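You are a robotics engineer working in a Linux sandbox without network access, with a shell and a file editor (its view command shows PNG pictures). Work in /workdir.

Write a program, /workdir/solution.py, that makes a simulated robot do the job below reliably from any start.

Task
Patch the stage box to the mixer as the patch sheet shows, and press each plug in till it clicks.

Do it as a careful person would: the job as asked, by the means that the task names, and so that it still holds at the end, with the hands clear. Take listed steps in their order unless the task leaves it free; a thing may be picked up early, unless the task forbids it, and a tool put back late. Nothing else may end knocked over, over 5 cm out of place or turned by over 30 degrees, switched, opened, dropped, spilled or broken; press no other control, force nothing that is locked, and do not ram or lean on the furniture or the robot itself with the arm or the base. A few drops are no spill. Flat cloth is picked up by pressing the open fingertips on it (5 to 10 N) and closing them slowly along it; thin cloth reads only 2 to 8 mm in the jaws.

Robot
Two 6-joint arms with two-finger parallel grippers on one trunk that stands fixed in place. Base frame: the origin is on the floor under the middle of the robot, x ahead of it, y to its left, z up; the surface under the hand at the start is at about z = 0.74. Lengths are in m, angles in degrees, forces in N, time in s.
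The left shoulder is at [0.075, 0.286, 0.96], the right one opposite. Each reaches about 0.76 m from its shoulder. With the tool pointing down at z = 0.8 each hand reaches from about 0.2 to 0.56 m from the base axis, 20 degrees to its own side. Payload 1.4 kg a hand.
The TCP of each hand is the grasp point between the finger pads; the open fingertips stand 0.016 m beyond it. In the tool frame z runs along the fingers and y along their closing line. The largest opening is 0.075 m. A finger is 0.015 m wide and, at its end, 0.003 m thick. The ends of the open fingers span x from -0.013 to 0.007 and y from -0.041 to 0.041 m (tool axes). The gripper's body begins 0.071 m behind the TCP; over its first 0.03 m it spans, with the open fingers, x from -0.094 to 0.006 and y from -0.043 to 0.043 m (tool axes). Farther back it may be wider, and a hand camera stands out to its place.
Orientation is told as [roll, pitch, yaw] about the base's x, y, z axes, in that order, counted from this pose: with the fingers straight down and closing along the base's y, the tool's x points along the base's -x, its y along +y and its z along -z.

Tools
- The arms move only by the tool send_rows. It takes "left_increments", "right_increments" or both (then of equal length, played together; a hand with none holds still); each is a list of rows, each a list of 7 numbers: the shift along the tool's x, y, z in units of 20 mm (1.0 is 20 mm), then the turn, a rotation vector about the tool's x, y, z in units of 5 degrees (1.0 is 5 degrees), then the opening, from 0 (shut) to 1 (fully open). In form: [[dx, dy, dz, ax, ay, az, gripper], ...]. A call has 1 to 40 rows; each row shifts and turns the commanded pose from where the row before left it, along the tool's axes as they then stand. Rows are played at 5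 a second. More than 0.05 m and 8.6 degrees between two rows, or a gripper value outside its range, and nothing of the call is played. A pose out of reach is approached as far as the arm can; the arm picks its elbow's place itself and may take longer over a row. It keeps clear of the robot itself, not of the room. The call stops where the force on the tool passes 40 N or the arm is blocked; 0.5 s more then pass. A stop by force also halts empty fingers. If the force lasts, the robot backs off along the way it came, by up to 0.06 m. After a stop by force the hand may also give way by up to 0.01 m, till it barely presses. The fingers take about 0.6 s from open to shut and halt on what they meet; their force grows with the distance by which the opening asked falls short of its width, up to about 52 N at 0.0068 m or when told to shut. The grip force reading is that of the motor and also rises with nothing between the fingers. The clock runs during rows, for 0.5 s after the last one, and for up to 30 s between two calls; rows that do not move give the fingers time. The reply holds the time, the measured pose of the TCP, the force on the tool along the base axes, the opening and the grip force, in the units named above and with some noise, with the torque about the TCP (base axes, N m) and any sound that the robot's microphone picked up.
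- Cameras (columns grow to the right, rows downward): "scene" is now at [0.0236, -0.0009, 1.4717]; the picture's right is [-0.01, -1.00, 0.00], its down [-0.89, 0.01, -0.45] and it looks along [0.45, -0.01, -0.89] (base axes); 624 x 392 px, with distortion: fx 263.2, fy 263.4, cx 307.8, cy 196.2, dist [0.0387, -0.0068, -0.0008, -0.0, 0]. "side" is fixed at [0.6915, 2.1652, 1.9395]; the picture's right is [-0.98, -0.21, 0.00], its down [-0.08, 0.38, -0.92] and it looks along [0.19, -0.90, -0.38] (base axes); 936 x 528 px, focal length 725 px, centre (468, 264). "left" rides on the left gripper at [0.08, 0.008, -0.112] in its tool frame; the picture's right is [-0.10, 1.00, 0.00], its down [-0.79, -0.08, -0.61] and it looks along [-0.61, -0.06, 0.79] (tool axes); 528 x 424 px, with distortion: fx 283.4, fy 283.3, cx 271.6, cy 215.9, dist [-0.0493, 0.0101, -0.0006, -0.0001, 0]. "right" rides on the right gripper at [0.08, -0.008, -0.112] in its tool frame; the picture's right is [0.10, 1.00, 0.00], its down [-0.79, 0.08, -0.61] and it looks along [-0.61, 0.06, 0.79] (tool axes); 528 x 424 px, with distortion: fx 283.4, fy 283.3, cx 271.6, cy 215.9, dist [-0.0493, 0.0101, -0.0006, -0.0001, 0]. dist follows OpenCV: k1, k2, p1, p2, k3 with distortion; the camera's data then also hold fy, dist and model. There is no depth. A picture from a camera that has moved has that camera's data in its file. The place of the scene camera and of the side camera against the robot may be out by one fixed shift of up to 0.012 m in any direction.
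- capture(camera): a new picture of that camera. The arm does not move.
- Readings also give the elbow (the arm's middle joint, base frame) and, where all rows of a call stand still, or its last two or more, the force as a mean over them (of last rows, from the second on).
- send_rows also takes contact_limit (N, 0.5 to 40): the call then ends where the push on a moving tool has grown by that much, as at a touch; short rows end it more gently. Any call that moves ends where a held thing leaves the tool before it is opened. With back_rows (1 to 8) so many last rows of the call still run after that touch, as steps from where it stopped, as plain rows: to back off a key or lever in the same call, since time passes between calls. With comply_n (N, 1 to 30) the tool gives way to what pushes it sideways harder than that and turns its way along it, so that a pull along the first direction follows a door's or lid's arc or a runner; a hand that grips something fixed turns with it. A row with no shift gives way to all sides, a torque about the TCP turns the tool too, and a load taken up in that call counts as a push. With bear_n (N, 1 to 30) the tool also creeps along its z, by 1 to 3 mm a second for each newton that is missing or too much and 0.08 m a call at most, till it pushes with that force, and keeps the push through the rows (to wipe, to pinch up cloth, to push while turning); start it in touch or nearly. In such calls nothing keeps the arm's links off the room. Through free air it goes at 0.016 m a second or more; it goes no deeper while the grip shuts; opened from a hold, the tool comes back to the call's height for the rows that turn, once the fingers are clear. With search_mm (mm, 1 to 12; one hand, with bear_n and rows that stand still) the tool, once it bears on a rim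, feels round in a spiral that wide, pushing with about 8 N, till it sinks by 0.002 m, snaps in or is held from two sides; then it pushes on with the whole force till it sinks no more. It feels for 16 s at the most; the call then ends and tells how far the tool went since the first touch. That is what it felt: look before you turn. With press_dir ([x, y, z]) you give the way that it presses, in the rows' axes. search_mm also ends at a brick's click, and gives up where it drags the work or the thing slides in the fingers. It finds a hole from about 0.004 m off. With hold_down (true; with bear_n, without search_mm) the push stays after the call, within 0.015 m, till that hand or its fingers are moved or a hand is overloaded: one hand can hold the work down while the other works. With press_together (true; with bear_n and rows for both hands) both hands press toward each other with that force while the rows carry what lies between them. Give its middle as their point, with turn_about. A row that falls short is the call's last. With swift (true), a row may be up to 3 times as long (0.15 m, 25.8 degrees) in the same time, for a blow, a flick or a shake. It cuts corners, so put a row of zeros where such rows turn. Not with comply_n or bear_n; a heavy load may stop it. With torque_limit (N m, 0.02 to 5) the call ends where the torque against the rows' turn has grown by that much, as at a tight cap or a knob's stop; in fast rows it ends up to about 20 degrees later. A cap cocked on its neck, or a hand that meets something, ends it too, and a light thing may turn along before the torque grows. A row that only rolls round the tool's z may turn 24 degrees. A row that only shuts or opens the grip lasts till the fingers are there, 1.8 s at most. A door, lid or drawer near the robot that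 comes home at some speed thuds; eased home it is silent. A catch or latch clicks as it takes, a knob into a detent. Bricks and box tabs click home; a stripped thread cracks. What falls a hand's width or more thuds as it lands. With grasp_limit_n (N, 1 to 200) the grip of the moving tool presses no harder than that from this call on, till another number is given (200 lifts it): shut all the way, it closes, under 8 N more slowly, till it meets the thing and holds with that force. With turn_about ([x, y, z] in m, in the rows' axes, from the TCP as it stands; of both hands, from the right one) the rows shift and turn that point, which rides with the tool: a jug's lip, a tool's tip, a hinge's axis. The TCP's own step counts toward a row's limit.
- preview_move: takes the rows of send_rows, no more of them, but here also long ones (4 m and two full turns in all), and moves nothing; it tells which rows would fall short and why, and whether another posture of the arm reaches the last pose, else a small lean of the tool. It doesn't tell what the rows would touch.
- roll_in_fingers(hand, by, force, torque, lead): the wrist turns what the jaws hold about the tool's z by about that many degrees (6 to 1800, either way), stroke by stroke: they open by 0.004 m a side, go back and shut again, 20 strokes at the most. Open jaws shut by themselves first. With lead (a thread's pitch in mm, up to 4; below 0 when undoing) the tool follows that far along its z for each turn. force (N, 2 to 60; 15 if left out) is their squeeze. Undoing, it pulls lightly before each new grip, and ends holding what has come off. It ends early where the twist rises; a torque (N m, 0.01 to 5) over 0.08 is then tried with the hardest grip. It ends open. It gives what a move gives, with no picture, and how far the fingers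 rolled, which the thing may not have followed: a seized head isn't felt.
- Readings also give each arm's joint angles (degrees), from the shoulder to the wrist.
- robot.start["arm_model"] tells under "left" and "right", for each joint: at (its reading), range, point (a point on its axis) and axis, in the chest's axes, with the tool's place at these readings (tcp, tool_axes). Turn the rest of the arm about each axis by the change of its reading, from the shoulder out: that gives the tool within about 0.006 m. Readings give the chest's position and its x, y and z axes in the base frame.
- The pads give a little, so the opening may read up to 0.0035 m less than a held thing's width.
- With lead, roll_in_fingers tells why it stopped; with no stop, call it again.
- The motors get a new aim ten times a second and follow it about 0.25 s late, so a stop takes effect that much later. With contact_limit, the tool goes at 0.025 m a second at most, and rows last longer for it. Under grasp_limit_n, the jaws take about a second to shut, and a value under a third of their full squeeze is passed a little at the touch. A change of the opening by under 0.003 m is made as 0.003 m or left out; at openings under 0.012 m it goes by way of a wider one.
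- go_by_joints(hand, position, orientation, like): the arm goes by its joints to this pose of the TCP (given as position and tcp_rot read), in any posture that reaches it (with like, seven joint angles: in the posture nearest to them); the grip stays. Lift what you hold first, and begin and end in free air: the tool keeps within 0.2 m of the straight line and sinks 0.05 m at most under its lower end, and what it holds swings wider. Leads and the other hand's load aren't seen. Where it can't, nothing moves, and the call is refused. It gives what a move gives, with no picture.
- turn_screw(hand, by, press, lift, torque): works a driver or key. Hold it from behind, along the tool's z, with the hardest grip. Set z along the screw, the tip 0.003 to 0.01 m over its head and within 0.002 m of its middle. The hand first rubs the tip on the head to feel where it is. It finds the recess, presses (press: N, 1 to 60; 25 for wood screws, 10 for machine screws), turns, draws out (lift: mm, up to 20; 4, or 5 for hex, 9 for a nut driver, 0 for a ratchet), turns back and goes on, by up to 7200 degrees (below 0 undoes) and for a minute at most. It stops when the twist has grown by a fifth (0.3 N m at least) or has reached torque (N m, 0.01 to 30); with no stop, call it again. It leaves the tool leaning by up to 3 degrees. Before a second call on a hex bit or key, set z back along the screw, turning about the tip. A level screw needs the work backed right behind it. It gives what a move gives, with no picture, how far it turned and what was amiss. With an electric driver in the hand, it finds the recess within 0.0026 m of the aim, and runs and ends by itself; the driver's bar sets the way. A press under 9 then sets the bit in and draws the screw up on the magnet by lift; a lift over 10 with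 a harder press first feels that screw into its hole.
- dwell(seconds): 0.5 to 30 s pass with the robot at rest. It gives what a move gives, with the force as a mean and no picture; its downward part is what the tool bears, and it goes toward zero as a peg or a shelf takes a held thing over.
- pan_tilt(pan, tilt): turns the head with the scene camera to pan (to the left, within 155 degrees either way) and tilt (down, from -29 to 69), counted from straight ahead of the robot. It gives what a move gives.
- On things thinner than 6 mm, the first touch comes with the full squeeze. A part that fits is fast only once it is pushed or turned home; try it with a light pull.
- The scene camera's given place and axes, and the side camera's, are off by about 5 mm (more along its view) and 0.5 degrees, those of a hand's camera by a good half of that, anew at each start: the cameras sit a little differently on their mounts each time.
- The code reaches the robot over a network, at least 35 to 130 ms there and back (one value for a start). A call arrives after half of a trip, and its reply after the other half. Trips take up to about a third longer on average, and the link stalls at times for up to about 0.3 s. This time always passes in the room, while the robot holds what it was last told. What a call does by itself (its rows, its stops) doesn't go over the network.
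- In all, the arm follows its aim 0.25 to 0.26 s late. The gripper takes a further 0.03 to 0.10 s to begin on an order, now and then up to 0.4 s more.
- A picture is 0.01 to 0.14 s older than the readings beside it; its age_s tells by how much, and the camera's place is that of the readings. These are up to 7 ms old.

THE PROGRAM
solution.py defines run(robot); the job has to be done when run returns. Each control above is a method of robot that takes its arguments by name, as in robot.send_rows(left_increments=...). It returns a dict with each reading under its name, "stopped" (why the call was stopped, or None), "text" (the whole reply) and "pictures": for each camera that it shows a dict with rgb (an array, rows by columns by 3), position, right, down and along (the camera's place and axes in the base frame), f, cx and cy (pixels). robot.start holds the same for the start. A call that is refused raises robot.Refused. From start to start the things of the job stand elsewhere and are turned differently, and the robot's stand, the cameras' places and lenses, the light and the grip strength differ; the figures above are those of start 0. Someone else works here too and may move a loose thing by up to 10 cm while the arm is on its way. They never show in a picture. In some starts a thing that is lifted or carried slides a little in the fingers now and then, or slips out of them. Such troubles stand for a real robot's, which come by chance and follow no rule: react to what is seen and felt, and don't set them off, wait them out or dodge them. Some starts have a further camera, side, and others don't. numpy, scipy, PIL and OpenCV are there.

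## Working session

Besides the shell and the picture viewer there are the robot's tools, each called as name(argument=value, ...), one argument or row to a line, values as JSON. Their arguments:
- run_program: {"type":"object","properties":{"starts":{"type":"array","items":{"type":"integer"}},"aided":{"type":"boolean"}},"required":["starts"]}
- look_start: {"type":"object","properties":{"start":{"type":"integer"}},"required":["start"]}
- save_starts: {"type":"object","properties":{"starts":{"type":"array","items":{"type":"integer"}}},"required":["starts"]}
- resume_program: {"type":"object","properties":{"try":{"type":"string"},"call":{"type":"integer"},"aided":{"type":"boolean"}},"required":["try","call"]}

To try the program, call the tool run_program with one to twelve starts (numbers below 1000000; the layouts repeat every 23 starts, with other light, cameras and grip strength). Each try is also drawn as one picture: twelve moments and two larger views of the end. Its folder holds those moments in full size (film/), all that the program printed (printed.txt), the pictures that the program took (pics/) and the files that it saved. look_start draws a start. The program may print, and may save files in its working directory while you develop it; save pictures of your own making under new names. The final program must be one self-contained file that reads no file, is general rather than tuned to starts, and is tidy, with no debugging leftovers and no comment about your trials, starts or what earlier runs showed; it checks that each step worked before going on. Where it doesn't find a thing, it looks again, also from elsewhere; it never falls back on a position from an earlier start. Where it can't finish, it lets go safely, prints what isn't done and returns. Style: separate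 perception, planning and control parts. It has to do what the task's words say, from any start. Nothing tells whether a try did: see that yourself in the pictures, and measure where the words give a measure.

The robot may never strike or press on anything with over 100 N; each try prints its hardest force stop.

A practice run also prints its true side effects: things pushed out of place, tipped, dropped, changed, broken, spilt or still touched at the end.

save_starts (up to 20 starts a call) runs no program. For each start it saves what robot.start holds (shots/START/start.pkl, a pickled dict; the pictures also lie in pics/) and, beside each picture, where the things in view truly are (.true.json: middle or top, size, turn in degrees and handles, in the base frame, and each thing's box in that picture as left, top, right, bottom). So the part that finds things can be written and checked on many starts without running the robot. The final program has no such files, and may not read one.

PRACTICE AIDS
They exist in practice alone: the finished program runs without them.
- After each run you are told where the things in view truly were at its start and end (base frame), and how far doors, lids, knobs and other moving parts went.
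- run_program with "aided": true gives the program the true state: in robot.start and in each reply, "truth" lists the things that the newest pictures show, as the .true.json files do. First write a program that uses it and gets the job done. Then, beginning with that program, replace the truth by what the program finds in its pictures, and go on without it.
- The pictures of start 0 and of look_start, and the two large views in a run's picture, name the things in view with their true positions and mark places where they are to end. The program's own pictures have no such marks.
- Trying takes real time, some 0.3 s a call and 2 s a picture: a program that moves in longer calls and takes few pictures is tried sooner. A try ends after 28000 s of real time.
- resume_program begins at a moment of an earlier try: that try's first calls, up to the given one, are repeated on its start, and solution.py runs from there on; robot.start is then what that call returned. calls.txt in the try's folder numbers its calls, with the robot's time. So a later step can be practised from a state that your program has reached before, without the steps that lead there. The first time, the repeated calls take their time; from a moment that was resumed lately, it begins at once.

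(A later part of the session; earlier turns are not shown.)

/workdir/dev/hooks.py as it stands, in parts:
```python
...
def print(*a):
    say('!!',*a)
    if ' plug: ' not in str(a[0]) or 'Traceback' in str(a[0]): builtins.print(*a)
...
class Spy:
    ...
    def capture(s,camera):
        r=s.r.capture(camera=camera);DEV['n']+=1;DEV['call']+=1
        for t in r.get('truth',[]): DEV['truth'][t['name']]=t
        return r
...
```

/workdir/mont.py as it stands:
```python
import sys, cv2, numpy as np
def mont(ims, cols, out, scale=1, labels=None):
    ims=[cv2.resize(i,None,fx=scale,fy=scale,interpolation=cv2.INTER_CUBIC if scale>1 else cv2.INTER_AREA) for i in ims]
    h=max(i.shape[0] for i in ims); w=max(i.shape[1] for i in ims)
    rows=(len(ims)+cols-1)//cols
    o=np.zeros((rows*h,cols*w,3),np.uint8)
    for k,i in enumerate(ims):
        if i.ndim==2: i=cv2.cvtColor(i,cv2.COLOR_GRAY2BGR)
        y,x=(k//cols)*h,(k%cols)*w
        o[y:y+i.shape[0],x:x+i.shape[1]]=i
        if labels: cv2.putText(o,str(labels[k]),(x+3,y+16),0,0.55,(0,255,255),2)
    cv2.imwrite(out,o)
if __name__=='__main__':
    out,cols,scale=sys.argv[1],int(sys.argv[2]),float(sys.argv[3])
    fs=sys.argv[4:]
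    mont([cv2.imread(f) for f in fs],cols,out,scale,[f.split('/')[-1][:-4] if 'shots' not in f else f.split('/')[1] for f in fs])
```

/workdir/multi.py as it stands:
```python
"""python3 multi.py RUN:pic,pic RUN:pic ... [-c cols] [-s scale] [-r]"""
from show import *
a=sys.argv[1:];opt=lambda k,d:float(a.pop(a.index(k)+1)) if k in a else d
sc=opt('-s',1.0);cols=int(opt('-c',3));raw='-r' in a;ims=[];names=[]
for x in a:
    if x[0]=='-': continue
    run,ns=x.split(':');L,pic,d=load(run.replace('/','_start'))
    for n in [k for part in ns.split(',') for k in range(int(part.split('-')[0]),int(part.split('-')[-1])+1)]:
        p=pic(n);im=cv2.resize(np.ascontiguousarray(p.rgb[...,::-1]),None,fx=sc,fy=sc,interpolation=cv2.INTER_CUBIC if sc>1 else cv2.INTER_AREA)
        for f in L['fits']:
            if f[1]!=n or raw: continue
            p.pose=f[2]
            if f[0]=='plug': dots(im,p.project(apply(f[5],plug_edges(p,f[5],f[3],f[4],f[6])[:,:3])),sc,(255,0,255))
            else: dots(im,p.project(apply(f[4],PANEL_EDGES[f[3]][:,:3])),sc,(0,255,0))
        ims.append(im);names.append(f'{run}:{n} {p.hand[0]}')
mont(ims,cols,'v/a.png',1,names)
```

View /workdir/v/a.png

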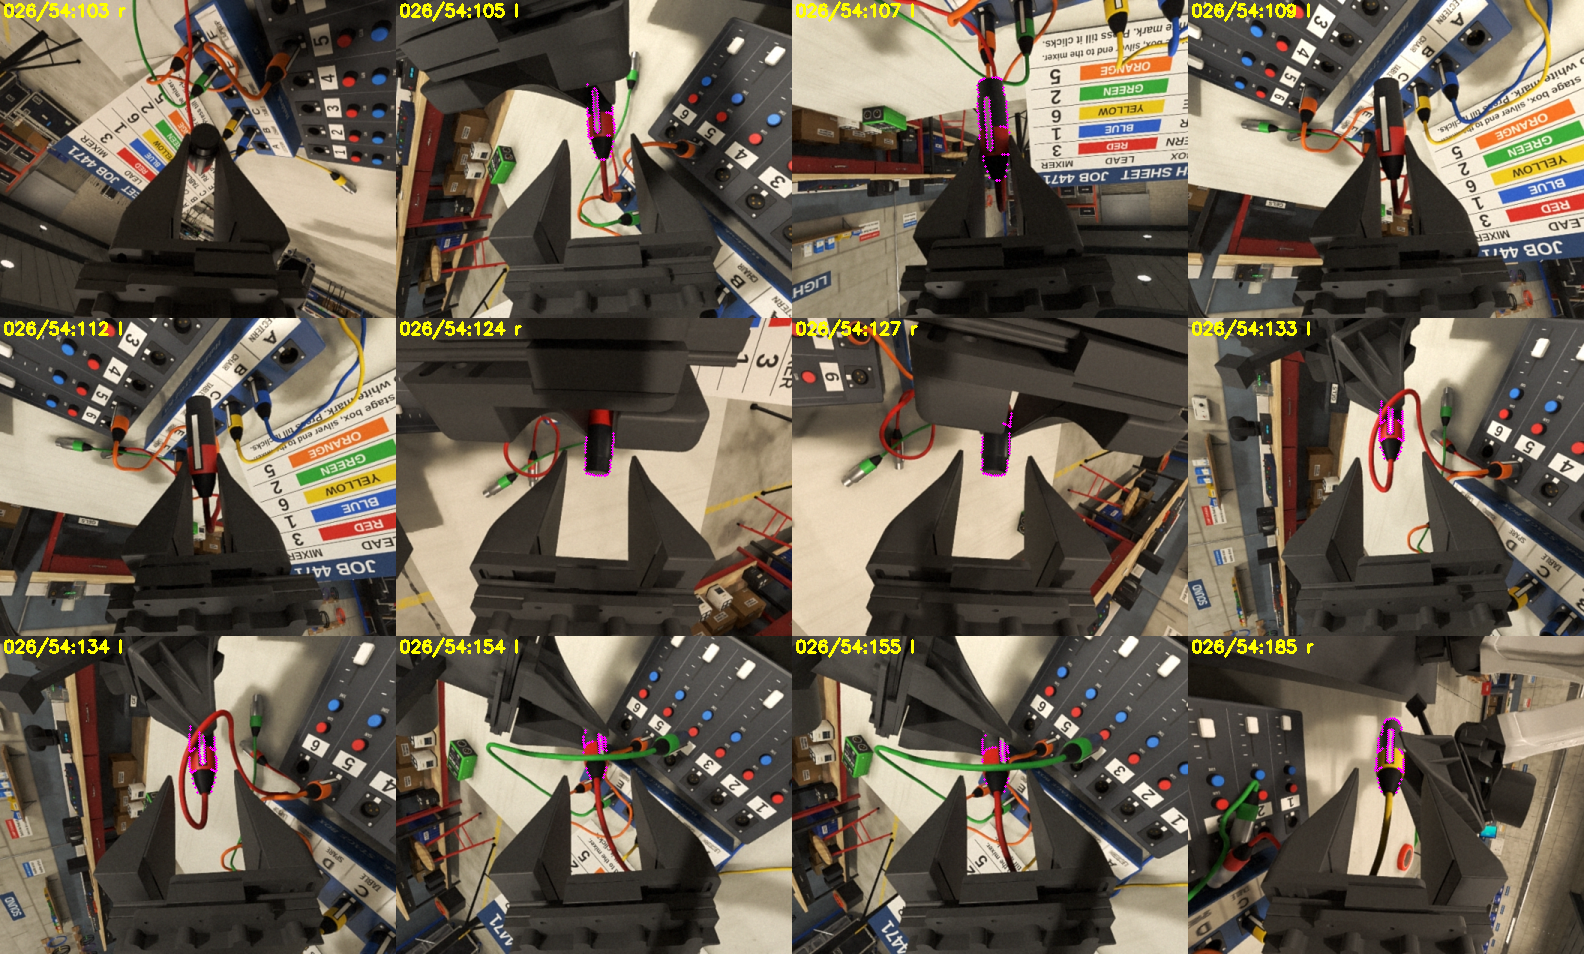

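```bash
cd /workdir && for s in 47 48 49 51 52 56 57 58 60; do echo == $s; grep -n -B3 '!! .* plug: ' runs/026_start$s/log.txt | grep -vE 'nowhere|scan|^--|found' | sed -E 's/ +/ /g; s/ goal \[.*//; s/ plug//' | cut -c1-135 | head -${N:-16}; done | head -100; sed -n '/^def off_by_a_socket/,/^$/p' src/30_panels.py
```

```text
== 47
592- settle [-2.2 -1.3 -1.7 0.2 -0.3 0.1]
593- pic139 left fit blue male share 0.87 n71 sc4.0 fr0.79 st1 [-1.5 -1.2 -0. -0.4 0.2 -0.5] 
594- settle [-1.6 0.2 -3.3 -0. -0.2 -0.3]
595:!! blue male: the blue male plug is not in the left hand
== 48
266- settle [-1.4 -0.5 -2.2 -0.1 0.1 0.2]
267- pic65 left fit orange male share 0.82 n43 sc3.2 fr0.32 st0 [ -0.7 1.2 -1.5 -0.6 -3.2 -16. ] 
268- follow FAILED lag [ 6.8 1.8 22.8 -0.5 -0.8 -0.2] left miss [ 8. 8.1 -22.6 0.2 -0.8 -1.3]
269:!! orange male: the left hand did not get to its place
330- pic70 left fit orange male share 0.84 n46 sc2.3 fr0.73 st0 [0.6 0.7 5. 0.1 0. 6.5] 
331- settle [ 0.5 1.3 0.6 0.1 0.3 -0.1]
332- pic71 left fit orange male share 0.71 n35 sc1.8 fr0.68 st0 [ 0.7 0.3 -0.4 0.2 0.1 4.5] BAD
333:!! orange male: the orange male plug is no longer before the left hand
795- pic167 left fit blue male share 0.79 n29 sc2.3 fr0.27 st0 [ 0.7 0.4 -0.5 0.6 -1. -0. ] 
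796- study_grasp left N0 b105 f171 w18.5
797- pic168 right fit blue male share 0.59 n47 sc2.0 fr0.77 st1 [ 6.1 9.1 -5.3 4.9 0.3 -9.5] BAD
798:!! blue male: the right hand does not see the blue male plug
802- pic169 left fit blue male share 0.80 n30 sc2.7 fr0.40 st0 [ 0.1 -0.3 -0.2 -0.7 -0. -0.3] 
803- study_grasp left N1 b105 f171 w18.5
804- pic170 right fit blue male share 0.65 n53 sc0.5 fr0.37 st1 [ -0.3 1.4 -3.6 2.5 -0.2 -57.3] BAD
805:!! blue male: the right hand does not see the blue male plug
== 49
828- next_hand_over N6 b-100 f60 at [279. -65. 972.] gap 10
829- #871 right {} t1203 F [ 0.7 -0.7 -2.9] w 0.0 STOP stopped in row 4 (right hand): the held thing left the tool; the commanded pose 
830- follow FAILED lag [-0.5 1. -1.8 -0.2 0.3 -0. ] right miss [-139.1 -59.8 -212.4 48.8 -11.5 -61.4]
831:!! green male: the right arm was held up on its way
== 51
594-> insert yellow male call766 t1063 cpu136
595- pic150 right fit yellow male share 0.88 n52 sc4.0 fr0.53 st1 [-0.4 0.5 -0.2 0.9 1.6 1.9] 
596- study_grasp right R31 b21 f-25 w18.5
597:!! yellow male: the yellow male plug has turned in the fingers
669- pic165 stage box share 0.92 n110/119 [-3.7 2.2 1. 0.4 0.6 0.1]
670- picks ['1.8 left N8 b125 f-62 o38', '1.9 left N7 b135 f-62 o38']
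671- pic166 left fit blue male share 0.73 n36 sc1.4 fr0.56 st0 [-1.1 -1.8 2.1 -2.6 -0.1 -9.7] BAD
672:!! blue male: the blue male plug is no longer where it was
== 52
495- #631 right {} t887 F [ 0.6 0.6 -1.1] w 0.0 STOP stopped in row 5 (right hand): the held thing left the tool; the commanded pose is
496- follow FAILED lag [ 0.1 0.5 0.6 -0. -0.1 -0.3] right miss [-1.2 -1.9 1.9 0. 0. -0.1]
497- > tug red male call631 t887 cpu116
498:!! red male: the red male plug is not in the right hand
== 56
267-> insert orange male call336 t492 cpu83
268- pic70 right fit orange male share 0.94 n45 sc2.7 fr0.53 st1 [ 0.1 0.6 0.4 -1.4 -1.2 2.9] 
269- study_grasp right R35 b44 f-64 w18.0
270:!! orange male: the orange male plug has turned in the fingers
684- pic154 left fit blue male share 0.74 n40 sc2.2 fr0.51 st0 [ 1.2 0.3 2.1 0.5 -0.1 1.9] 
685- settle [ 2.2 1.5 0.4 -0.1 0.1 0.1]
686- pic155 left fit blue male share 0.75 n37 sc1.6 fr0.54 st0 [ 0.1 -0.3 -0. -0.2 -0.1 -3.5] BAD
687:!! blue male: the blue male plug is no longer before the left hand
== 57
187- pic52 left fit orange female share 0.97 n60 sc3.8 fr0.10 st1 [ 0.2 0.1 0.2 -0.4 0.2 0.4] 
188- study_grasp left N8 b90 f28 w18.4
189- pic53 right fit orange female share 0.53 n24 sc1.7 frnan st0 [-1.5 -2.2 0.6 -1.2 1.8 -2.4] BAD
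190:!! orange female: the right hand does not see the orange female plug
194- pic54 left fit orange female share 0.98 n59 sc3.6 fr0.08 st1 [-0.2 -0.1 -0.1 0.3 0. -0.6] 
195- study_grasp left N8 b90 f29 w18.4
196- pic55 right fit orange female share 0.55 n25 sc2.8 frnan st1 [ 0.1 -2.8 2.1 0.8 -0.9 1.6] BAD
197:!! orange female: the right hand does not see the orange female plug
203- pic57 right fit orange female share 0.94 n37 sc4.1 frnan st1 [ 0.8 -3.6 -0.7 -1.6 0.9 -2.5] 
204- settle [ 0.5 -0.2 -0.6 -0.1 0.2 0.3]
205- pic58 right fit orange female share 0.00 n0 sc1.3 frnan st0 [0. 0. 0. 0. 0. 0.] BAD
206:!! orange female: the orange female plug is no longer before the right hand
== 58
331- pic85 right fit yellow female share 0.83 n25 sc3.5 frnan st1 [-3.1 -1.4 1.2 -0.6 1.4 1.7] 
332- settle [ 0.6 -0.5 0.2 0. 0.1 0.2]
333- pic86 right fit yellow female share 0.00 n0 sc1.3 frnan st0 [0. 0. 0. 0. 0. 0.] BAD
334:!! yellow female: the yellow female plug is no longer before the right hand
338- pic87 left fit yellow female share 0.92 n58 sc3.3 fr0.12 st1 [-0.3 -0.1 -0.2 0.2 0.3 -2.3] 
339- study_grasp left N8 b90 f28 w18.3
340- pic88 right fit yellow female share 0.34 n15 sc1.1 frnan st0 [ 3.3 2.8 0. 2.4 0.6 -6. ] BAD
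341:!! yellow female: the right hand does not see the yellow female plug
347- pic90 right fit yellow female share 0.66 n21 sc3.1 frnan st0 [ 1.6 -2.1 -2.7 -1.1 -0.7 -4.1] 
348- settle [ 0.3 0.1 0.1 -0. 0.2 0.1]
349- pic91 right fit yellow female share 0.00 n0 sc1.4 frnan st0 [0. 0. 0. 0. 0. 0.] BAD
350:!! yellow female: the yellow female plug is no longer before the right hand
800- pic166 right fit blue male share 0.00 n0 sc2.3 fr1.19 st0 [0. 0. 0. 0. 0. 0.] BAD
935- pic178 right fit blue male share 0.23 n10 sc1.9 fr1.62 st1 [-0. 0.5 0.4 3.4 -1.4 25.3] BAD
936- pic178 right fit blue male share 0.00 n0 sc2.0 fr1.28 st0 [0. 0. 0. 0. 0. 0.] BAD
1065- pic189 right fit blue male share 0.00 n0 sc2.1 fr1.23 st0 [0. 0. 0. 0. 0. 0.] BAD
== 60
261-> insert orange male call356 t529 cpu82
262- pic69 right fit orange male share 0.85 n46 sc3.4 fr0.79 st1 [ 0.1 -0.3 -1. -1.7 1.3 -7. ] 
263- study_grasp right R36 b34 f56 w18.2
264:!! orange male: the orange male plug has turned in the fingers
749- follow lag [ 4.5 -6.4 11.5] F [-3.2 -4.4 9.8]
750- follow lag [ 4.4 -6.4 11.1] F [-4.6 -6.1 9.4]
751- settle [ -7.3 -4.1 -10.4 0.8 -0.9 0.6]
752:!! green male: the green male plug is not in the right hand
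848- settle [ 0.2 -1.1 -3.4 0.2 0.2 0.2]
849- pic202 right fit green male share 0.85 n35 sc2.7 fr0.52 st0 [ 1.4 0.4 -0.5 4.8 2.6 -5.3] 
850- follow FAILED lag [ 1. -9.4 18. -1. -0.4 -0.1] right miss [ 3.2 -6.3 -21.6 0.7 -4.7 0.6]
851:!! green male: the right hand did not get to its place
903- follow FAILED lag [ -3.8 -0.6 -21.3 -2.2 0.4 0.2] right miss [ 14.9 -28.8 40. 2. 0.5 -0.5]
904- > tug green male call1074 t1569 cpu197
905- follow FAILED lag [36. 44.2 34.6 9.7 -9.3 3.6] right miss [-22.1 49.9 18.7 -7.4 -3. -2.1]
906:!! green male: the green male plug is not in the right hand
def off_by_a_socket(picture, name, fit):
    """Whether the panel fits the picture better one socket farther along."""
    return any(fit_panel(picture, name, fit.pose @ shift(y=k * SOCKET_PITCH), 2 * MM, 0.7 * DEG).merit > fit.merit + 12 for k in (-1, 1))
```

```bash
cd /workdir && sed -n '836,862p' runs/026_start54/log.txt | cut -c1-200 | sed -E 's/ +/ /g'; cat src/12_gripper.py | sed -n 1,70p
```

```text
 picks ['3.5 left N6 b125 f176 o38', '3.8 left N5 b135 f176 o38']
 pic180 left fit yellow male share 0.87 n43 sc0.6 fr0.49 st0 [ 2. -0.7 0.7 0.8 -2.3 3.5] 
 settle [ 2. -0.8 0. 0.1 0.3 0.1]
 pic181 left fit yellow male share 0.89 n44 sc0.8 fr0.49 st0 [ 0.3 1.2 -0.9 -0.5 -0.1 -3. ] 
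 settle [-0. -0.5 -0.6 0.1 0.2 0.2]
 study_grasp left N7 b125 f176 w18.0
> hand_over yellow male plug call939 t1318 cpu204
 next_hand_over R32 b19 f-45 at [234. -31. 966.] gap 6
 study_grasp left N7 b125 f176 w18.0
 pic184 right fit yellow male share 0.92 n70 sc4.0 fr0.30 st1 [ 0.5 1.6 -4.3 0. 0.6 -40.4] 
 settle [ 0.7 0.9 -0. -0.1 0.1 -0.1]
 pic185 right fit yellow male share 0.94 n71 sc4.0 fr0.36 st1 [ 0.2 -0.3 0.2 -0.2 -0.1 1.1] 
 settle [ 0.5 0.8 0.2 -0.2 -0. -0. ]
!! yellow male plug: the right hand missed the yellow male plug
> recover yellow male plug call956 t1341 cpu206
 follow lag [-12.4 4.8 2.6] F [-5.6 4.4 -1. ]
> hand_over yellow male plug call958 t1344 cpu206
 next_hand_over R32 b19 f-45 at [ 345. -113. 972.] gap 6
 #959 right {} t1349 F [ 5.3 -0.7 1.9] w 0.0336 STOP stopped in row 8 (right hand): the force on the tool passed its limit at 42 N (the readings are from after the stop); the commanded pose is now th
 follow FAILED lag [-12.4 4.8 2.6 -0.2 3.3 1.2] right miss [ 16.4 213.3 7.8 -46.4 17.2 -8.4] goal [ 270. -400. 1020.] q [-25.9 -6.2 101. 81.2 85. -22.8] now [ 0.1 5.4 105.5 88.8 
 > give_way ('right',) call959 t1349 cpu208
 follow FAILED lag [-4.2 18. -8.9 4.9 2.6 3.3] right miss [-13. 83.7 11.8 -8.5 3.5 -7.2] goal [ 270. -400. 1020.] q [-25.9 -6.2 101. 81.2 85. -22.8] now [ -9.7 -3.7 101.3 82.9 80.1 
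 > give_way ('right',) call963 t1356 cpu209
 follow lag [-3.8 15.6 -7.4] F [ 2.2 8. -7. ]
 follow FAILED lag [62.9 -1.8 74.7 -8.2 -9.4 13.5] left miss [-95.6 -13. -66.6 -15.2 -26.5 -0.2] goal [ 352.5 -111. 982.2] q [ 41.2 37.6 71.8 36.6 29.4 -14.7] now [37.4 20.1 92. -8.5 44. 19.
!! yellow male plug: the left arm was held up on its way
> recover yellow male plug call968 t1366 cpu209
class Solid:
    """A convex solid: its bounding planes, and points on its edges."""

    def __init__(self, corners, spacing=0.02):
        corners = np.asarray(corners, float)
        hull = ConvexHull(corners)
        self.planes = np.unique(hull.equations.round(5), axis=0)
        touching = np.abs(corners @ self.planes[:, :3].T + self.planes[:, 3]) < 1e-4
        lines = [(a, b) for i, a in enumerate(corners) for j, b in enumerate(corners[:i])
                 if (touching[i] & touching[j]).sum() >= 2]
        self.points = np.vstack([corners] + [np.linspace(a, b, 2 + int(np.linalg.norm(b - a) / spacing))[1:-1]
                                             for a, b in lines])

    def gap(self, points):
        """A lower bound on the distance of points from the solid, negative inside."""
        return (points @ self.planes[:, :3].T + self.planes[:, 3]).max(-1)


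def box_corners(x, y, z):
    return np.array([(a, b, c) for a in x for b in y for c in z], float)


FULL_OPENING = 75 * MM
FINGERTIP = 16 * MM
CAMERA_MOUNT = {"left": step_pose([0.08018, 0.00765, -0.11135, -0.49633, -0.54757, 1.60148]),
                "right": step_pose([0.08079, -0.00806, -0.11138, -0.53319, -0.48375, 1.41534])}
FINGER_SECTIONS = [((-4, 7), (0, 2.5), (16,)), ((-29, 7), (0.5, 7.5), (-12,)), ((-61, 7), (2, 22), (-47,)),
                   ((-86, 7), (3, 24), (-66,))]


@lru_cache(maxsize=None)
def gripper_solids(hand, millimetres):
    """Fingers, body and camera of a gripper in its tool frame, for an opening in whole millimetres."""
    sections = [box_corners(*section) + millimetres / 2 * Y for section in FINGER_SECTIONS]
    parts = [np.vstack(part) * (1, side, 1) for side in (-1, 1) for part in (sections[:2], sections[1:])]
    parts += [box_corners((-94, 7), (-50, 50), (-86, -64)), box_corners((-80, -8), (-36, 36), (-160, -86))]
    solids = [Solid(part * MM, 0.012 if k in (0, 2) else 0.02) for k, part in enumerate(parts)]
    camera = apply(CAMERA_MOUNT[hand], box_corners((-14, 14), (-14, 14), (-26, 2)) * MM)
    stalk = box_corners((-10, 80), (-5, 5), (-128, -116)) * MM + 8 * MM * SIDE[hand] * Y
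    return solids + [Solid(stalk), Solid(camera)]


def gripper_gap(hand, opening, points):
    """How far points, given in the tool frame, are from the gripper."""
    return np.min([solid.gap(points) for solid in gripper_solids(hand, round(opening / MM))], 0)


@lru_cache(maxsize=None)
def gripper_planes(hand, millimetres):
    """The planes of a gripper's solids in one array; those with fewer planes repeat some."""
    solids = gripper_solids(hand, millimetres)
    return np.array([np.resize(solid.planes, (max(len(solid.planes) for solid in solids), 4)) for solid in solids])


def gripper_hides(hand, opening, eye, points, margin):
    """Whether the gripper, grown by a margin, lies between the eye and each point; all in the tool frame."""
    planes = gripper_planes(hand, round(opening / MM))
    start = planes[..., :3] @ eye + planes[..., 3] - margin
    apart = start.max(1) > 14 * MM
    rate = planes[apart, :, :3] @ (points - eye).T
    crossing = -start[apart, :, None] / np.where(np.abs(rate) < 1e-9, 1e-9, rate)
    enter = np.maximum(np.where(rate < 0, crossing, 0).max(1), 0)
    return (enter < np.minimum(np.where(rate >= 0, crossing, 1).min(1), 1)).any(0)
```

```bash
cd /workdir && python3 multi.py 026/47:139 026/48:65,71,168,170 026/51:166 026/52:120,121 026/56:155 026/57:53,58 026/58:86 -s 0.75 -c 4; sed -n '820,829p' runs/026_start49/log.txt | cut -c1-150;  sed -n '486,495p' runs/026_start52/log.txt | cut -c1-150
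```

```text
 picks ['3.5 right R36 b100 f-178 o38', '3.6 right R37 b85 f-178 o38']
 pic166 right fit green male share 0.94 n48 sc3.9 fr0.69 st0 [ 0.8  0.8 -0.4 -0.6 -0.3 -5. ] 
 settle [-0.7 -0.5 -0.1  0.2 -0.4  0.1]
 pic167 right fit green male share 0.90 n46 sc3.6 fr0.50 st0 [ 2.1 -0.4 -1.6  0.5 -0.9 -3.7] 
 settle [-0.9 -0.4 -0.7  0.1 -0.4 -0.1]
 pic168 right fit green male share 0.84 n31 sc2.4 fr0.81 st0 [-2.8 -0.9  2.4 -0.   0.   0. ] 
 study_grasp right R35 b100 f-179 w18.1
> hand_over green male plug call868 t1196 cpu158
 next_hand_over N6 b-100 f60 at [279. -65. 972.] gap 10
 #871 right {} t1203 F [ 0.7 -0.7 -2.9] w 0.0 STOP stopped in row 4 (right hand): the held thing left the tool; the commanded pose is now the measured
  pic118 right fit blue male share 0.00 n0 sc2.0 fr0.64 st0 [0. 0. 0. 0. 0. 0.] BAD
  scan pic118 rm[ 401 -264  755]
  pic118 mixer share 0.99 n99/100 [-5.  -0.  -1.5 -0.1  0.7  0. ]
  pic118 stage box share 0.44 n44/100 [-3.5  2.1 -4.5  0.2  5.   4.5]
 picks ['2.5 right N6 b-90 f-163 o38', '2.8 right N5 b-114 f-163 o38']
 pic119 right fit red male share 0.97 n46 sc3.5 fr0.46 st1 [  2.5  -0.6   4.8  -6.8   4.3 -90.4] 
 settle [ 0.1  0.7 -0.2  0.   0.   0.1]
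 pic120 right fit red male share 0.92 n43 sc3.5 fr0.43 st1 [ 0.7 -0.   0.2 -0.3  0.  -0.5] 
 settle [ 0.6 -0.1 -0.3 -0.2 -0.   0.2]
 #631 right {} t887 F [ 0.6  0.6 -1.1] w 0.0 STOP stopped in row 5 (right hand): the held thing left the tool; the commanded pose is now the measured 
```

View /workdir/v/a.png

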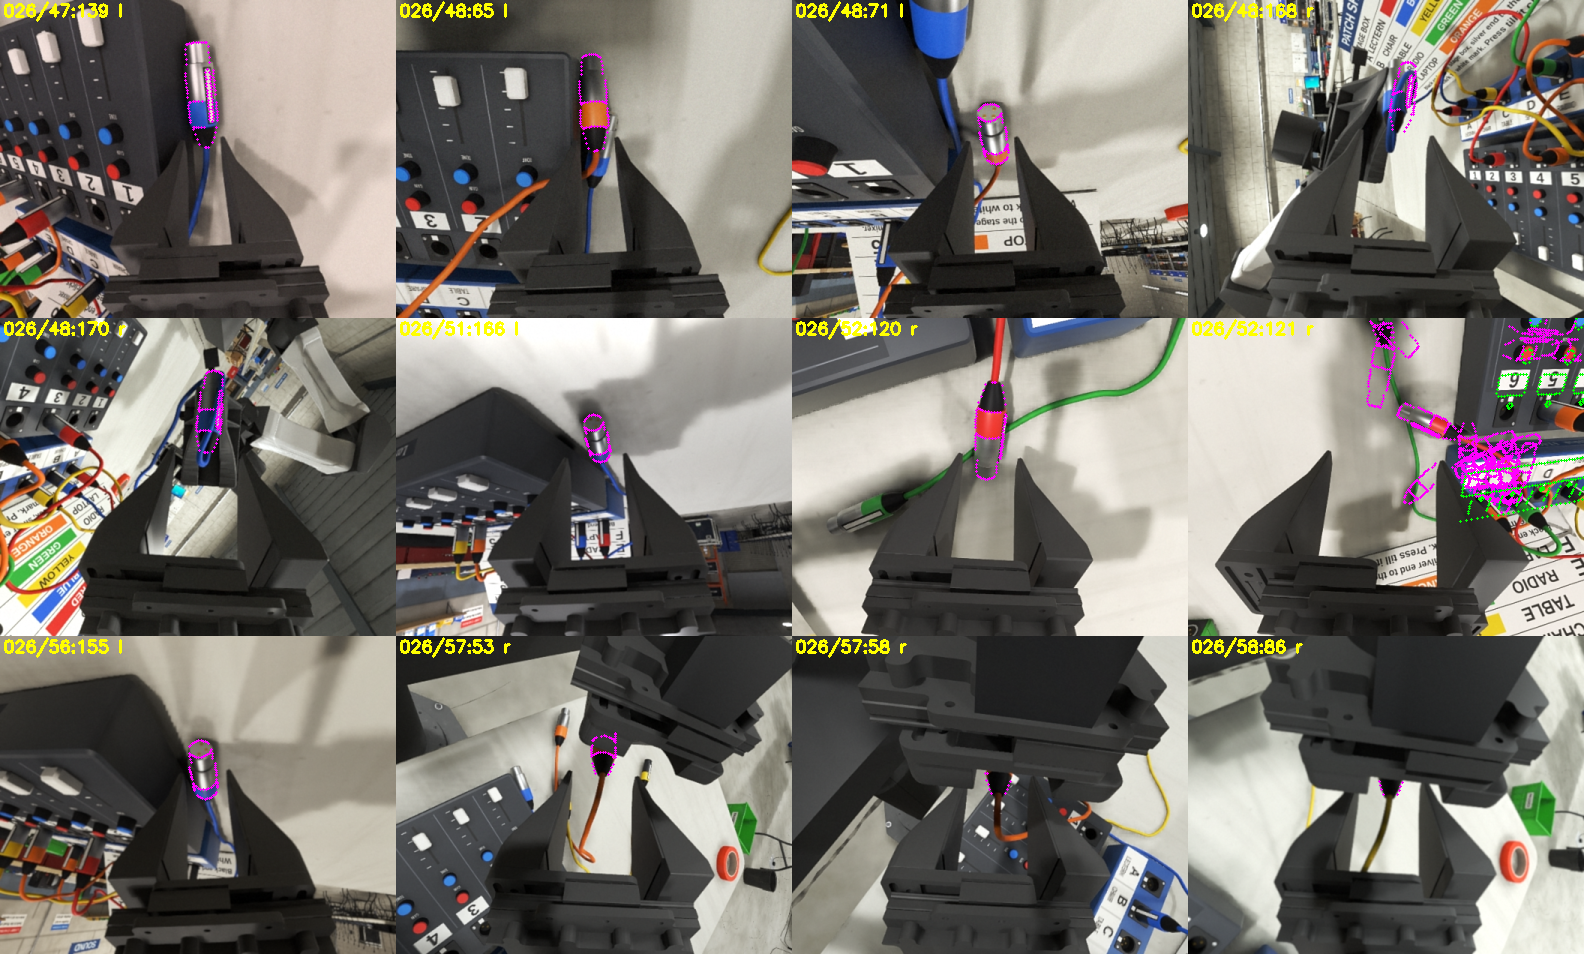

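```bash
cd /workdir && sed -n '953,959p' runs/026_start54/calls.txt | cut -c1-120; cat dev/peek.py peek.py; cp dev/peek.py solution.py
```

```text
953 1338.4 s send_rows
954 1338.5 s capture
955 1339.8 s send_rows
956 1341.2 s send_rows
957 1342.9 s send_rows
958 1344.5 s send_rows
959 1348.9 s send_rows
def run(robot):
    A=Arms(robot,Calibration());h='left';A.grips['right']=0
    c=apply(A.tool('right'),-0.05*Z)
    for k,(o,d) in enumerate([((0,-60,-80),0.25),((0,-45,-45),0.25),((0,-75,-100),0.27)]):
        try:
            q,cost=plan_view(Room(A.calibration),h,c,d,tool_rotation(*o),Posture('right',A.joints('right'),0.02))
            A.travel(h,[q]);robot.capture(camera=h)
        except Exception as e: print(repr(e))
    robot.capture(camera='scene');robot.capture(camera='right')
import sys,glob,cv2
from mont import mont
fs=[f for f in sorted(glob.glob('runs/%s*/pics/*.png'%sys.argv[1])) if '/000' not in f];print(len(fs))
sc=float(sys.argv[2]) if len(sys.argv)>2 else 1
mont([cv2.resize(cv2.imread(f),(int(528*sc),int(424*sc))) for f in fs],3,'v/a.png',1,[f[-13:] for f in fs])
```

resume_program(
  try="026_start54",
  call=956,
)

```text
start 54: the program crashed; ended at 1341 s after 0 calls; force stops 0; side effects: patch yellow lead male is still touched; patch yellow lead is still touched; picture: runs/027_start54/film.png
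truly, at the start (base frame, m): red lead middle [0.459, -0.421, 0.745]; red female plug middle [0.32, -0.449, 0.75], turned 93.0 degrees; red male plug middle [0.332, -0.497, 0.75], turned 120.0 degrees; blue lead middle [0.375, 0.161, 0.744]; blue female plug middle [0.233, 0.131, 0.75], turned -65.0 degrees; blue male plug middle [0.25, 0.084, 0.75], turned 97.0 degrees; yellow lead middle [0.469, 0.324, 0.746]; yellow female plug middle [0.333, 0.371, 0.75], turned -100.0 degrees; yellow male plug middle [0.323, 0.325, 0.75], turned -84.0 degrees; green lead middle [0.43, -0.351, 0.745]; green female plug middle [0.285, -0.336, 0.75], turned -90.0 degrees; green male plug middle [0.289, -0.386, 0.75], turned 95.0 degrees; orange lead middle [0.45, 0.276, 0.744]; orange female plug middle [0.307, 0.243, 0.75], turned -68.0 degrees; orange male plug middle [0.327, 0.199, 0.75], turned -65.0 degrees; six channel mixer middle [0.279, -0.116, 0.77], turned -94.0 degrees
truly, at the end (base frame, m): red lead middle [0.432, -0.044, 0.863]; red female plug middle [0.459, -0.01, 0.818], turned -1.0 degrees; red male plug middle [0.357, -0.107, 0.814], turned 31.0 degrees; blue lead middle [0.468, 0.012, 0.784]; blue female plug middle [0.459, -0.055, 0.817], turned -1.0 degrees; blue male plug middle [0.278, 0.038, 0.75], turned 81.0 degrees; yellow lead middle [0.389, -0.12, 0.96]; yellow female plug middle [0.459, -0.099, 0.818], turned 1.0 degrees; yellow male plug middle [0.238, -0.047, 0.974], turned 34.0 degrees; green lead middle [0.387, -0.172, 0.852]; green female plug middle [0.459, -0.188, 0.817], turned 0.0 degrees; green male plug middle [0.32, -0.078, 0.802], turned -127.0 degrees; orange lead middle [0.452, -0.191, 0.839]; orange female plug middle [0.458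, -0.231, 0.818], turned 0.0 degrees; orange male plug middle [0.34, -0.187, 0.816], turned -5.0 degrees; six channel mixer middle [0.279, -0.116, 0.77], turned -94.0 degrees
Traceback (most recent call last):
  File "solution.py", line 2, in run
    A=Arms(robot,Calibration());h='left';A.grips['right']=0
      ^^^^
NameError: name 'Arms' is not defined
```

```bash
cd /workdir && cat > solution.py <<'EOF'
def run(robot):
    print({k: v for k, v in robot.start.items() if 'width' in k})
    for c in ('scene', 'right', 'left'):
        robot.capture(camera=c)
EOF
grep -n '> insert red male' runs/026_start54/log.txt; sed -n '700,818p' runs/026_start54/log.txt | grep -E 'pic.*fit|sight|drive|try_|press (8|22|38)N' | sed -E 's/ +/ /g; s/ fit red male//' | cut -c1-130
```

```text
696:> insert red male plug call820 t1183 cpu186
 > try_socket red male plug call836 t1207 cpu187
 pic163 left share 0.88 n42 sc3.0 fr0.52 st1 [ 0.1 -0.1 0.2 -0.1 -0.1 -0. ] 
 sight_socket tip [ 2.9 -5.4 23.4] tilt [-1. -0.8 -0.1] F [-1.9 2.2 -0.7]
 pic164 left share 0.86 n46 sc2.4 fr0.50 st1 [ 0. 0. 0.1 0.1 -0. 1.3] 
 sight_socket tip [ 6. -8.3 12.9] tilt [-1.7 -1.3 1.5] F [ 1.2 -3.5 2.2]
 pic165 left share 0.95 n45 sc2.4 fr0.41 st1 [ 0.6 -0.3 -0. -0.4 -1.1 1.2] 
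 sight_socket tip [ 6.7 -9.2 8.5] tilt [-2.3 -2.3 1.2] F [ 1.2 -4. 3.9]
 pic166 left share 0.43 n6 sc2.8 fr0.50 st1 [ 1.3 1.3 -0.4 2. 0. -90.6] BAD
 sight_socket tip [0.3 8. 0.1] tilt [1.2 0.4 0.6] F [-1.2 0.1 6.8]
 pic167 left share 0.21 n4 sc2.7 fr0.55 st1 [ 0.7 0.9 -1.2 1. -1.1 -83.7] BAD
 sight_socket tip [-1.7 10. -0.4] tilt [1.8 0.7 0.4] F [ 1.6 -0.1 3.2]
 pic168 left share 0.14 n2 sc2.5 fr0.50 st1 [ 0.1 0.7 -1. 0.7 -0.4 -89.4] BAD
 sight_socket tip [-3.2 8. -3. ] tilt [ 1.3 -0.1 0.7] F [1. 0.8 7.5]
 press 8N [-4.1 8.3 8.2 1.3 0.4 -0.1]
 pic169 left share 0.16 n2 sc2.3 fr0.50 st1 [ -0. 0.4 -1. 0.3 -0.4 -88.7] BAD
 sight_socket tip [-5. 8.8 -4.9] tilt [ 1.3 -0. 0.6] F [ 3.1 -1.1 13.3]
 > drive_home red male plug call874 t1241 cpu191
 pic170 left share 0.08 n1 sc0.1 fr0.46 st0 [-0.5 -0.7 -0.4 -0.4 0.1 0. ] BAD
 sight_socket tip [ -7.1 1.7 -13.4] tilt [ 0.4 1.1 -0.5] F [-2.7 2.9 0.3]
 pic171 left share 0.04 n1 sc0.1 fr0.42 st0 [-0.3 -0.4 -0.1 -0.3 0.1 0. ] BAD
 sight_socket tip [ -6.8 0.6 -13.5] tilt [ 0.3 1. -0.5] F [-0.5 0.6 2.9]
 pic172 left share 0.33 n8 sc0.5 fr0.44 st1 [ 0.5 -1.1 0.2 -0.5 -1.1 -78.9] BAD
 sight_socket tip [ -4. 3.3 -14.3] tilt [ 0.6 1. -0.2] F [-1.1 1.6 0. ]
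 > try_socket red male plug call888 t1255 cpu192
 pic173 left share 0.18 n4 sc-0.9 fr0.48 st0 [ 0.9 1.8 -0.4 1.4 -0.8 -5.6] BAD
 sight_socket tip [-6.1 5. 1.7] tilt [ 1.1 1.4 -0.4] F [ 1. -0.4 -0.3]
 pic174 left share 0.14 n4 sc-0.4 fr0.48 st0 [ 0.1 -0.2 -0.4 -1.7 0.1 0. ] BAD
 sight_socket tip [-0.5 -0.5 9.1] tilt [ 0. -0. -0.] F [-5.2 8.7 -0.8]
 pic175 left share 0.11 n2 sc-1.3 fr0.53 st0 [-0.7 -1.2 -0.1 -0.4 0.3 -0. ] BAD
 sight_socket tip [0.4 1. 2.7] tilt [0.2 0.1 0.2] F [0.2 0.3 0.9]
 pic176 left share 0.10 n2 sc-1.6 fr0.48 st0 [-0.8 -1.4 -0. -1.1 0.7 -0. ] BAD
 sight_socket tip [-3.5 3.4 -7. ] tilt [ 0.7 0.9 -0. ] F [-1. 1.3 2.1]
 press 8N [-3.8 4.4 4.7 1.2 1.1 -0.2]
 pic177 left share 0.12 n2 sc-1.9 fr0.51 st0 [ 1.7 1.8 0.3 2.2 -1.6 -0.3] BAD
 sight_socket tip [-3. 3.9 -7.7] tilt [ 1. 0.9 -0.1] F [ 0. -0.3 4.5]
 > drive_home red male plug call908 t1272 cpu193
 press 22N [ -4.7 -0.3 -12. 0.3 1.4 0. ]
 press 38N [ -7.9 2.8 -19.3 1. 2. -0.4]
 pic178 left share 0.11 n3 sc-2.0 fr0.45 st0 [ 0.1 0.3 -0.2 1.2 -0.6 0. ] BAD
 sight_socket tip [ 0.5 -2.5 -19.2] tilt [-0.5 0.1 -0.1] F [ 1.8 -2. 1.7]
```

resume_program(
  try="026_start54",
  call=956,
)

```text
start 54: the program ran to its end; ended at 1341 s after 3 calls; force stops 0; side effects: patch yellow lead male is still touched; patch yellow lead is still touched; picture: runs/028_start54/film.png
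truly, at the start (base frame, m): red lead middle [0.459, -0.421, 0.745]; red female plug middle [0.32, -0.449, 0.75], turned 93.0 degrees; red male plug middle [0.332, -0.497, 0.75], turned 120.0 degrees; blue lead middle [0.375, 0.161, 0.744]; blue female plug middle [0.233, 0.131, 0.75], turned -65.0 degrees; blue male plug middle [0.25, 0.084, 0.75], turned 97.0 degrees; yellow lead middle [0.469, 0.324, 0.746]; yellow female plug middle [0.333, 0.371, 0.75], turned -100.0 degrees; yellow male plug middle [0.323, 0.325, 0.75], turned -84.0 degrees; green lead middle [0.43, -0.351, 0.745]; green female plug middle [0.285, -0.336, 0.75], turned -90.0 degrees; green male plug middle [0.289, -0.386, 0.75], turned 95.0 degrees; orange lead middle [0.45, 0.276, 0.744]; orange female plug middle [0.307, 0.243, 0.75], turned -68.0 degrees; orange male plug middle [0.327, 0.199, 0.75], turned -65.0 degrees; six channel mixer middle [0.279, -0.116, 0.77], turned -94.0 degrees
truly, at the end (base frame, m): red lead middle [0.432, -0.044, 0.863]; red female plug middle [0.459, -0.01, 0.818], turned -1.0 degrees; red male plug middle [0.357, -0.107, 0.814], turned 31.0 degrees; blue lead middle [0.468, 0.012, 0.784]; blue female plug middle [0.459, -0.055, 0.817], turned -1.0 degrees; blue male plug middle [0.278, 0.038, 0.75], turned 81.0 degrees; yellow lead middle [0.389, -0.12, 0.96]; yellow female plug middle [0.459, -0.099, 0.818], turned 1.0 degrees; yellow male plug middle [0.238, -0.047, 0.974], turned 34.0 degrees; green lead middle [0.387, -0.172, 0.852]; green female plug middle [0.459, -0.188, 0.817], turned 0.0 degrees; green male plug middle [0.32, -0.078, 0.802], turned -127.0 degrees; orange lead middle [0.452, -0.191, 0.839]; orange female plug middle [0.458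, -0.231, 0.818], turned 0.0 degrees; orange male plug middle [0.34, -0.187, 0.816], turned -5.0 degrees; six channel mixer middle [0.279, -0.116, 0.77], turned -94.0 degrees
{'left_gripper_width': 0.018, 'right_gripper_width': 0.0321}
```

```bash
cd /workdir && python3 peek.py 028 && cp v/a.png v/b.png && python3 multi.py 026/54:163,165,166,169 -s 0.75 -c 4 && python3 -c "
import cv2,numpy as np
a,b=cv2.imread('v/b.png'),cv2.imread('v/a.png');w=min(a.shape[1],b.shape[1]);cv2.imwrite('v/a.png',np.vstack([a[:,:w],b[:,:w]]))"; sed -n '700,760p' runs/026_start54/log.txt | grep -E 'mixer' | cut -c1-100
```

```text
3
  pic163 mixer share 0.96 n201/209 [ 0.4  1.2 -0.3  0.2  0.1  0.2]
  pic164 mixer share 0.97 n208/213 [ 0.3  2.2 -1.   0.3  0.3  0.3]
  pic165 mixer share 0.96 n211/220 [-1.4  4.2 -2.3  0.7  0.6  0.2]
  pic166 mixer share 0.97 n247/254 [-3.4  1.9 -1.9  0.5  0.8 -0.1]
  pic167 mixer share 0.97 n251/260 [-3.4 -1.1 -0.8  0.   0.5 -0.3]
  pic168 mixer share 0.54 n144/266 [-3.2 -1.2 -1.6  0.   1.  -0.9]
  pic168 mixer share 0.45 n116/257 [ 2.1 -0.5 -0.3  0.3  3.5 -0.1]
  pic169 mixer share 0.41 n111/272 [-0.1 -0.3 -3.5  0.3  1.6 -0.4]
  pic169 mixer share 0.28 n72/259 [ 1.3 -0.5 -2.7  0.2  8.3 -0.4]
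   pic170 mixer share 0.97 n259/268 [-0.9 -0.2 -0.4  0.1  0.3  0.1]
```

View /workdir/v/a.png

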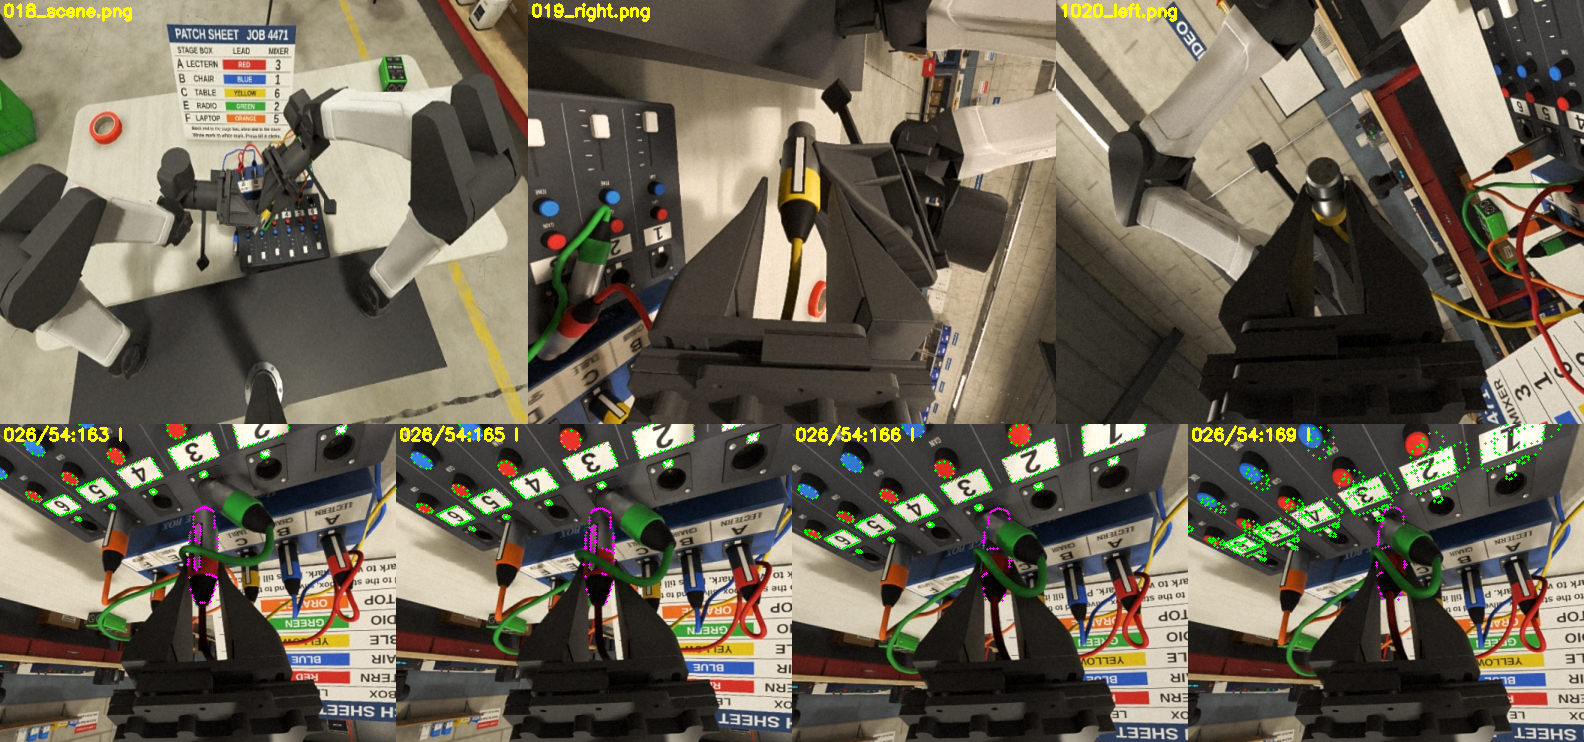

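```bash
cd /workdir && n=$(grep -n '> inspect' runs/026_start60/log.txt | head -1 | cut -d: -f1); tail -n +$n runs/026_start60/log.txt | grep -E 'fit orange female|look_into|sight_socket|pop|drive|box share' | sed -E 's/ +/ /g; s/ plug//g' | cut -c1-150 | head -34; grep -h 'look_into' runs/026_start{49,48,52}/log.txt | sed -E 's/ plug//g; s/np.float64//g'
```

```text
 look_into_sockets {'orange male': np.float64(-1.4), 'red male': np.float64(-2.2), 'yellow male': np.float64(-1.4), 'blue male': np.float64(0.2)}
 pic253 stage box share 0.97 n167/173 [ 1.9 -2.4 -0.4 -0. 0.1 -0.1]
 pic253 right fit orange female share 0.97 n48 sc3.8 fr0.29 st1 [ 1. 0.6 4.3 -4.1 0.4 -0.8] 
 look_into_sockets {'green female': np.float64(1.0), 'blue female': np.float64(1.8), 'orange female': np.float64(4.3), 'yellow female': np.float64(0.8
 pic254 stage box share 0.96 n151/157 [ 0.6 -1.3 -0.9 0. -0.1 0. ]
 pic254 right fit orange female share 0.93 n72 sc3.6 fr0.17 st1 [ 0.1 0.7 4.2 -4.4 2.7 -1.2] 
 look_into_sockets {'orange female': np.float64(4.2)}
 pic255 stage box share 0.96 n152/158 [ 0.9 -1.9 -1.2 0.1 -0.1 0. ]
 pic255 right fit orange female share 1.00 n77 sc3.6 fr0.17 st1 [ 0.2 0.7 4.7 -4.5 1.8 -1.4] 
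 look_into_sockets {'orange female': np.float64(4.7)}
 pic256 right fit orange female share 0.58 n36 sc2.1 fr0.15 st0 [-5.4 -3.3 5.1 1.8 -1.1 -5.4] BAD
 pic257 stage box share 0.97 n164/169 [-0.2 -0.8 -1.6 -0. -0.1 0.1]
 pic257 right fit orange female share 0.94 n73 sc3.6 fr0.15 st1 [-0.2 0.7 5.1 -4.3 1.1 -1.2] 
 look_into_sockets {'orange female': np.float64(5.1)}
 pic258 right fit orange female share 0.61 n38 sc2.0 fr0.15 st0 [-1.6 -3.1 0.8 -0.3 0.5 7.4] BAD
 pic259 stage box share 0.95 n157/165 [-0.7 -0.4 -1.8 -0.1 -0. 0.1]
 pic259 right fit orange female share 0.97 n76 sc3.6 fr0.17 st1 [ 0.4 0.7 3.7 -4.2 2.1 -1.9] 
 look_into_sockets {'orange female': np.float64(3.7)}
 look_into_sockets {'orange male': np.float64(-2.1), 'red male': np.float64(-0.9), 'yellow male': np.float64(-1.3), 'blue male': np.float64(0.2)}
 pic261 stage box share 0.96 n156/163 [ 1.9 -2.1 0.1 -0. -0. -0.2]
 pic261 right fit orange female share 0.92 n51 sc3.8 fr0.28 st1 [ 0.8 0.2 4.7 -4.7 0.3 -1.7] 
 look_into_sockets {'green female': np.float64(2.3), 'blue female': np.float64(1.8), 'yellow female': np.float64(0.6), 'red female': np.float64(0.0), 
 pic262 stage box share 0.96 n158/164 [ 0. -1.2 -1. -0.1 0.1 0. ]
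 pic262 right fit orange female share 0.96 n75 sc3.6 fr0.16 st1 [ 0. 0.8 4.3 -4.2 1.8 -1.3] 
 look_into_sockets {'orange female': np.float64(4.3)}
 pic263 stage box share 0.96 n155/162 [-0.5 -0.2 -1. 0. -0.1 0.2]
 pic263 right fit orange female share 0.96 n74 sc3.7 fr0.15 st1 [ 0.1 0.8 4.6 -4.1 1.6 -1.5] 
 look_into_sockets {'orange female': np.float64(4.6)}
 pic264 right fit orange female share 0.83 n74 sc3.7 fr0.15 st1 [ 0.3 -1.5 -1.4 -0.9 0.3 0.5] 
 pic265 right fit orange female share 0.77 n69 sc4.0 fr0.18 st1 [-2.4 1.2 1.6 0.5 -0.4 -0.3] 
 pic266 right fit orange female share 0.68 n50 sc3.4 fr0.32 st1 [ 3.8 1.6 -0.4 2.6 -4.3 -2.2] 
 pic267 right fit orange female share 0.81 n51 sc3.3 fr0.22 st1 [ 9. 5.3 -2.5 6.5 -6.5 -12.6] 
 pic267 stage box share 0.94 n132/141 [-1.1 -0.2 -1.6 -0.1 0.1 -0.1]
 sight_socket tip [14. 7.4 -6.8] tilt [ 4.8 -10. -15.3] F [0. 0.8 2.3]
 look_into_sockets {'orange male': (-0.7), 'red male': (-0.6), 'yellow male': (0.2), 'blue male': (-0.0), 'green male': (-1.1)}
 look_into_sockets {'green female': (0.5), 'orange female': (2.0), 'yellow female': (0.9), 'red female': (1.2), 'blue female': (1.3)}
 look_into_sockets {'orange male': (-1.9), 'red male': (-1.8), 'yellow male': (-0.9), 'blue male': (-0.3), 'green male': (-2.3)}
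 look_into_sockets {'green female': (-1.1), 'blue female': (1.8), 'orange female': (1.4), 'yellow female': (0.1), 'red female': (-0.2)}
 look_into_sockets {'orange male': (-2.4), 'red male': (-1.7), 'yellow male': (-2.1), 'blue male': (-0.5), 'green male': (-1.5)}
 look_into_sockets {'green female': (1.2), 'blue female': (0.7), 'orange female': (-0.6), 'yellow female': (0.5), 'red female': (-0.4)}
```

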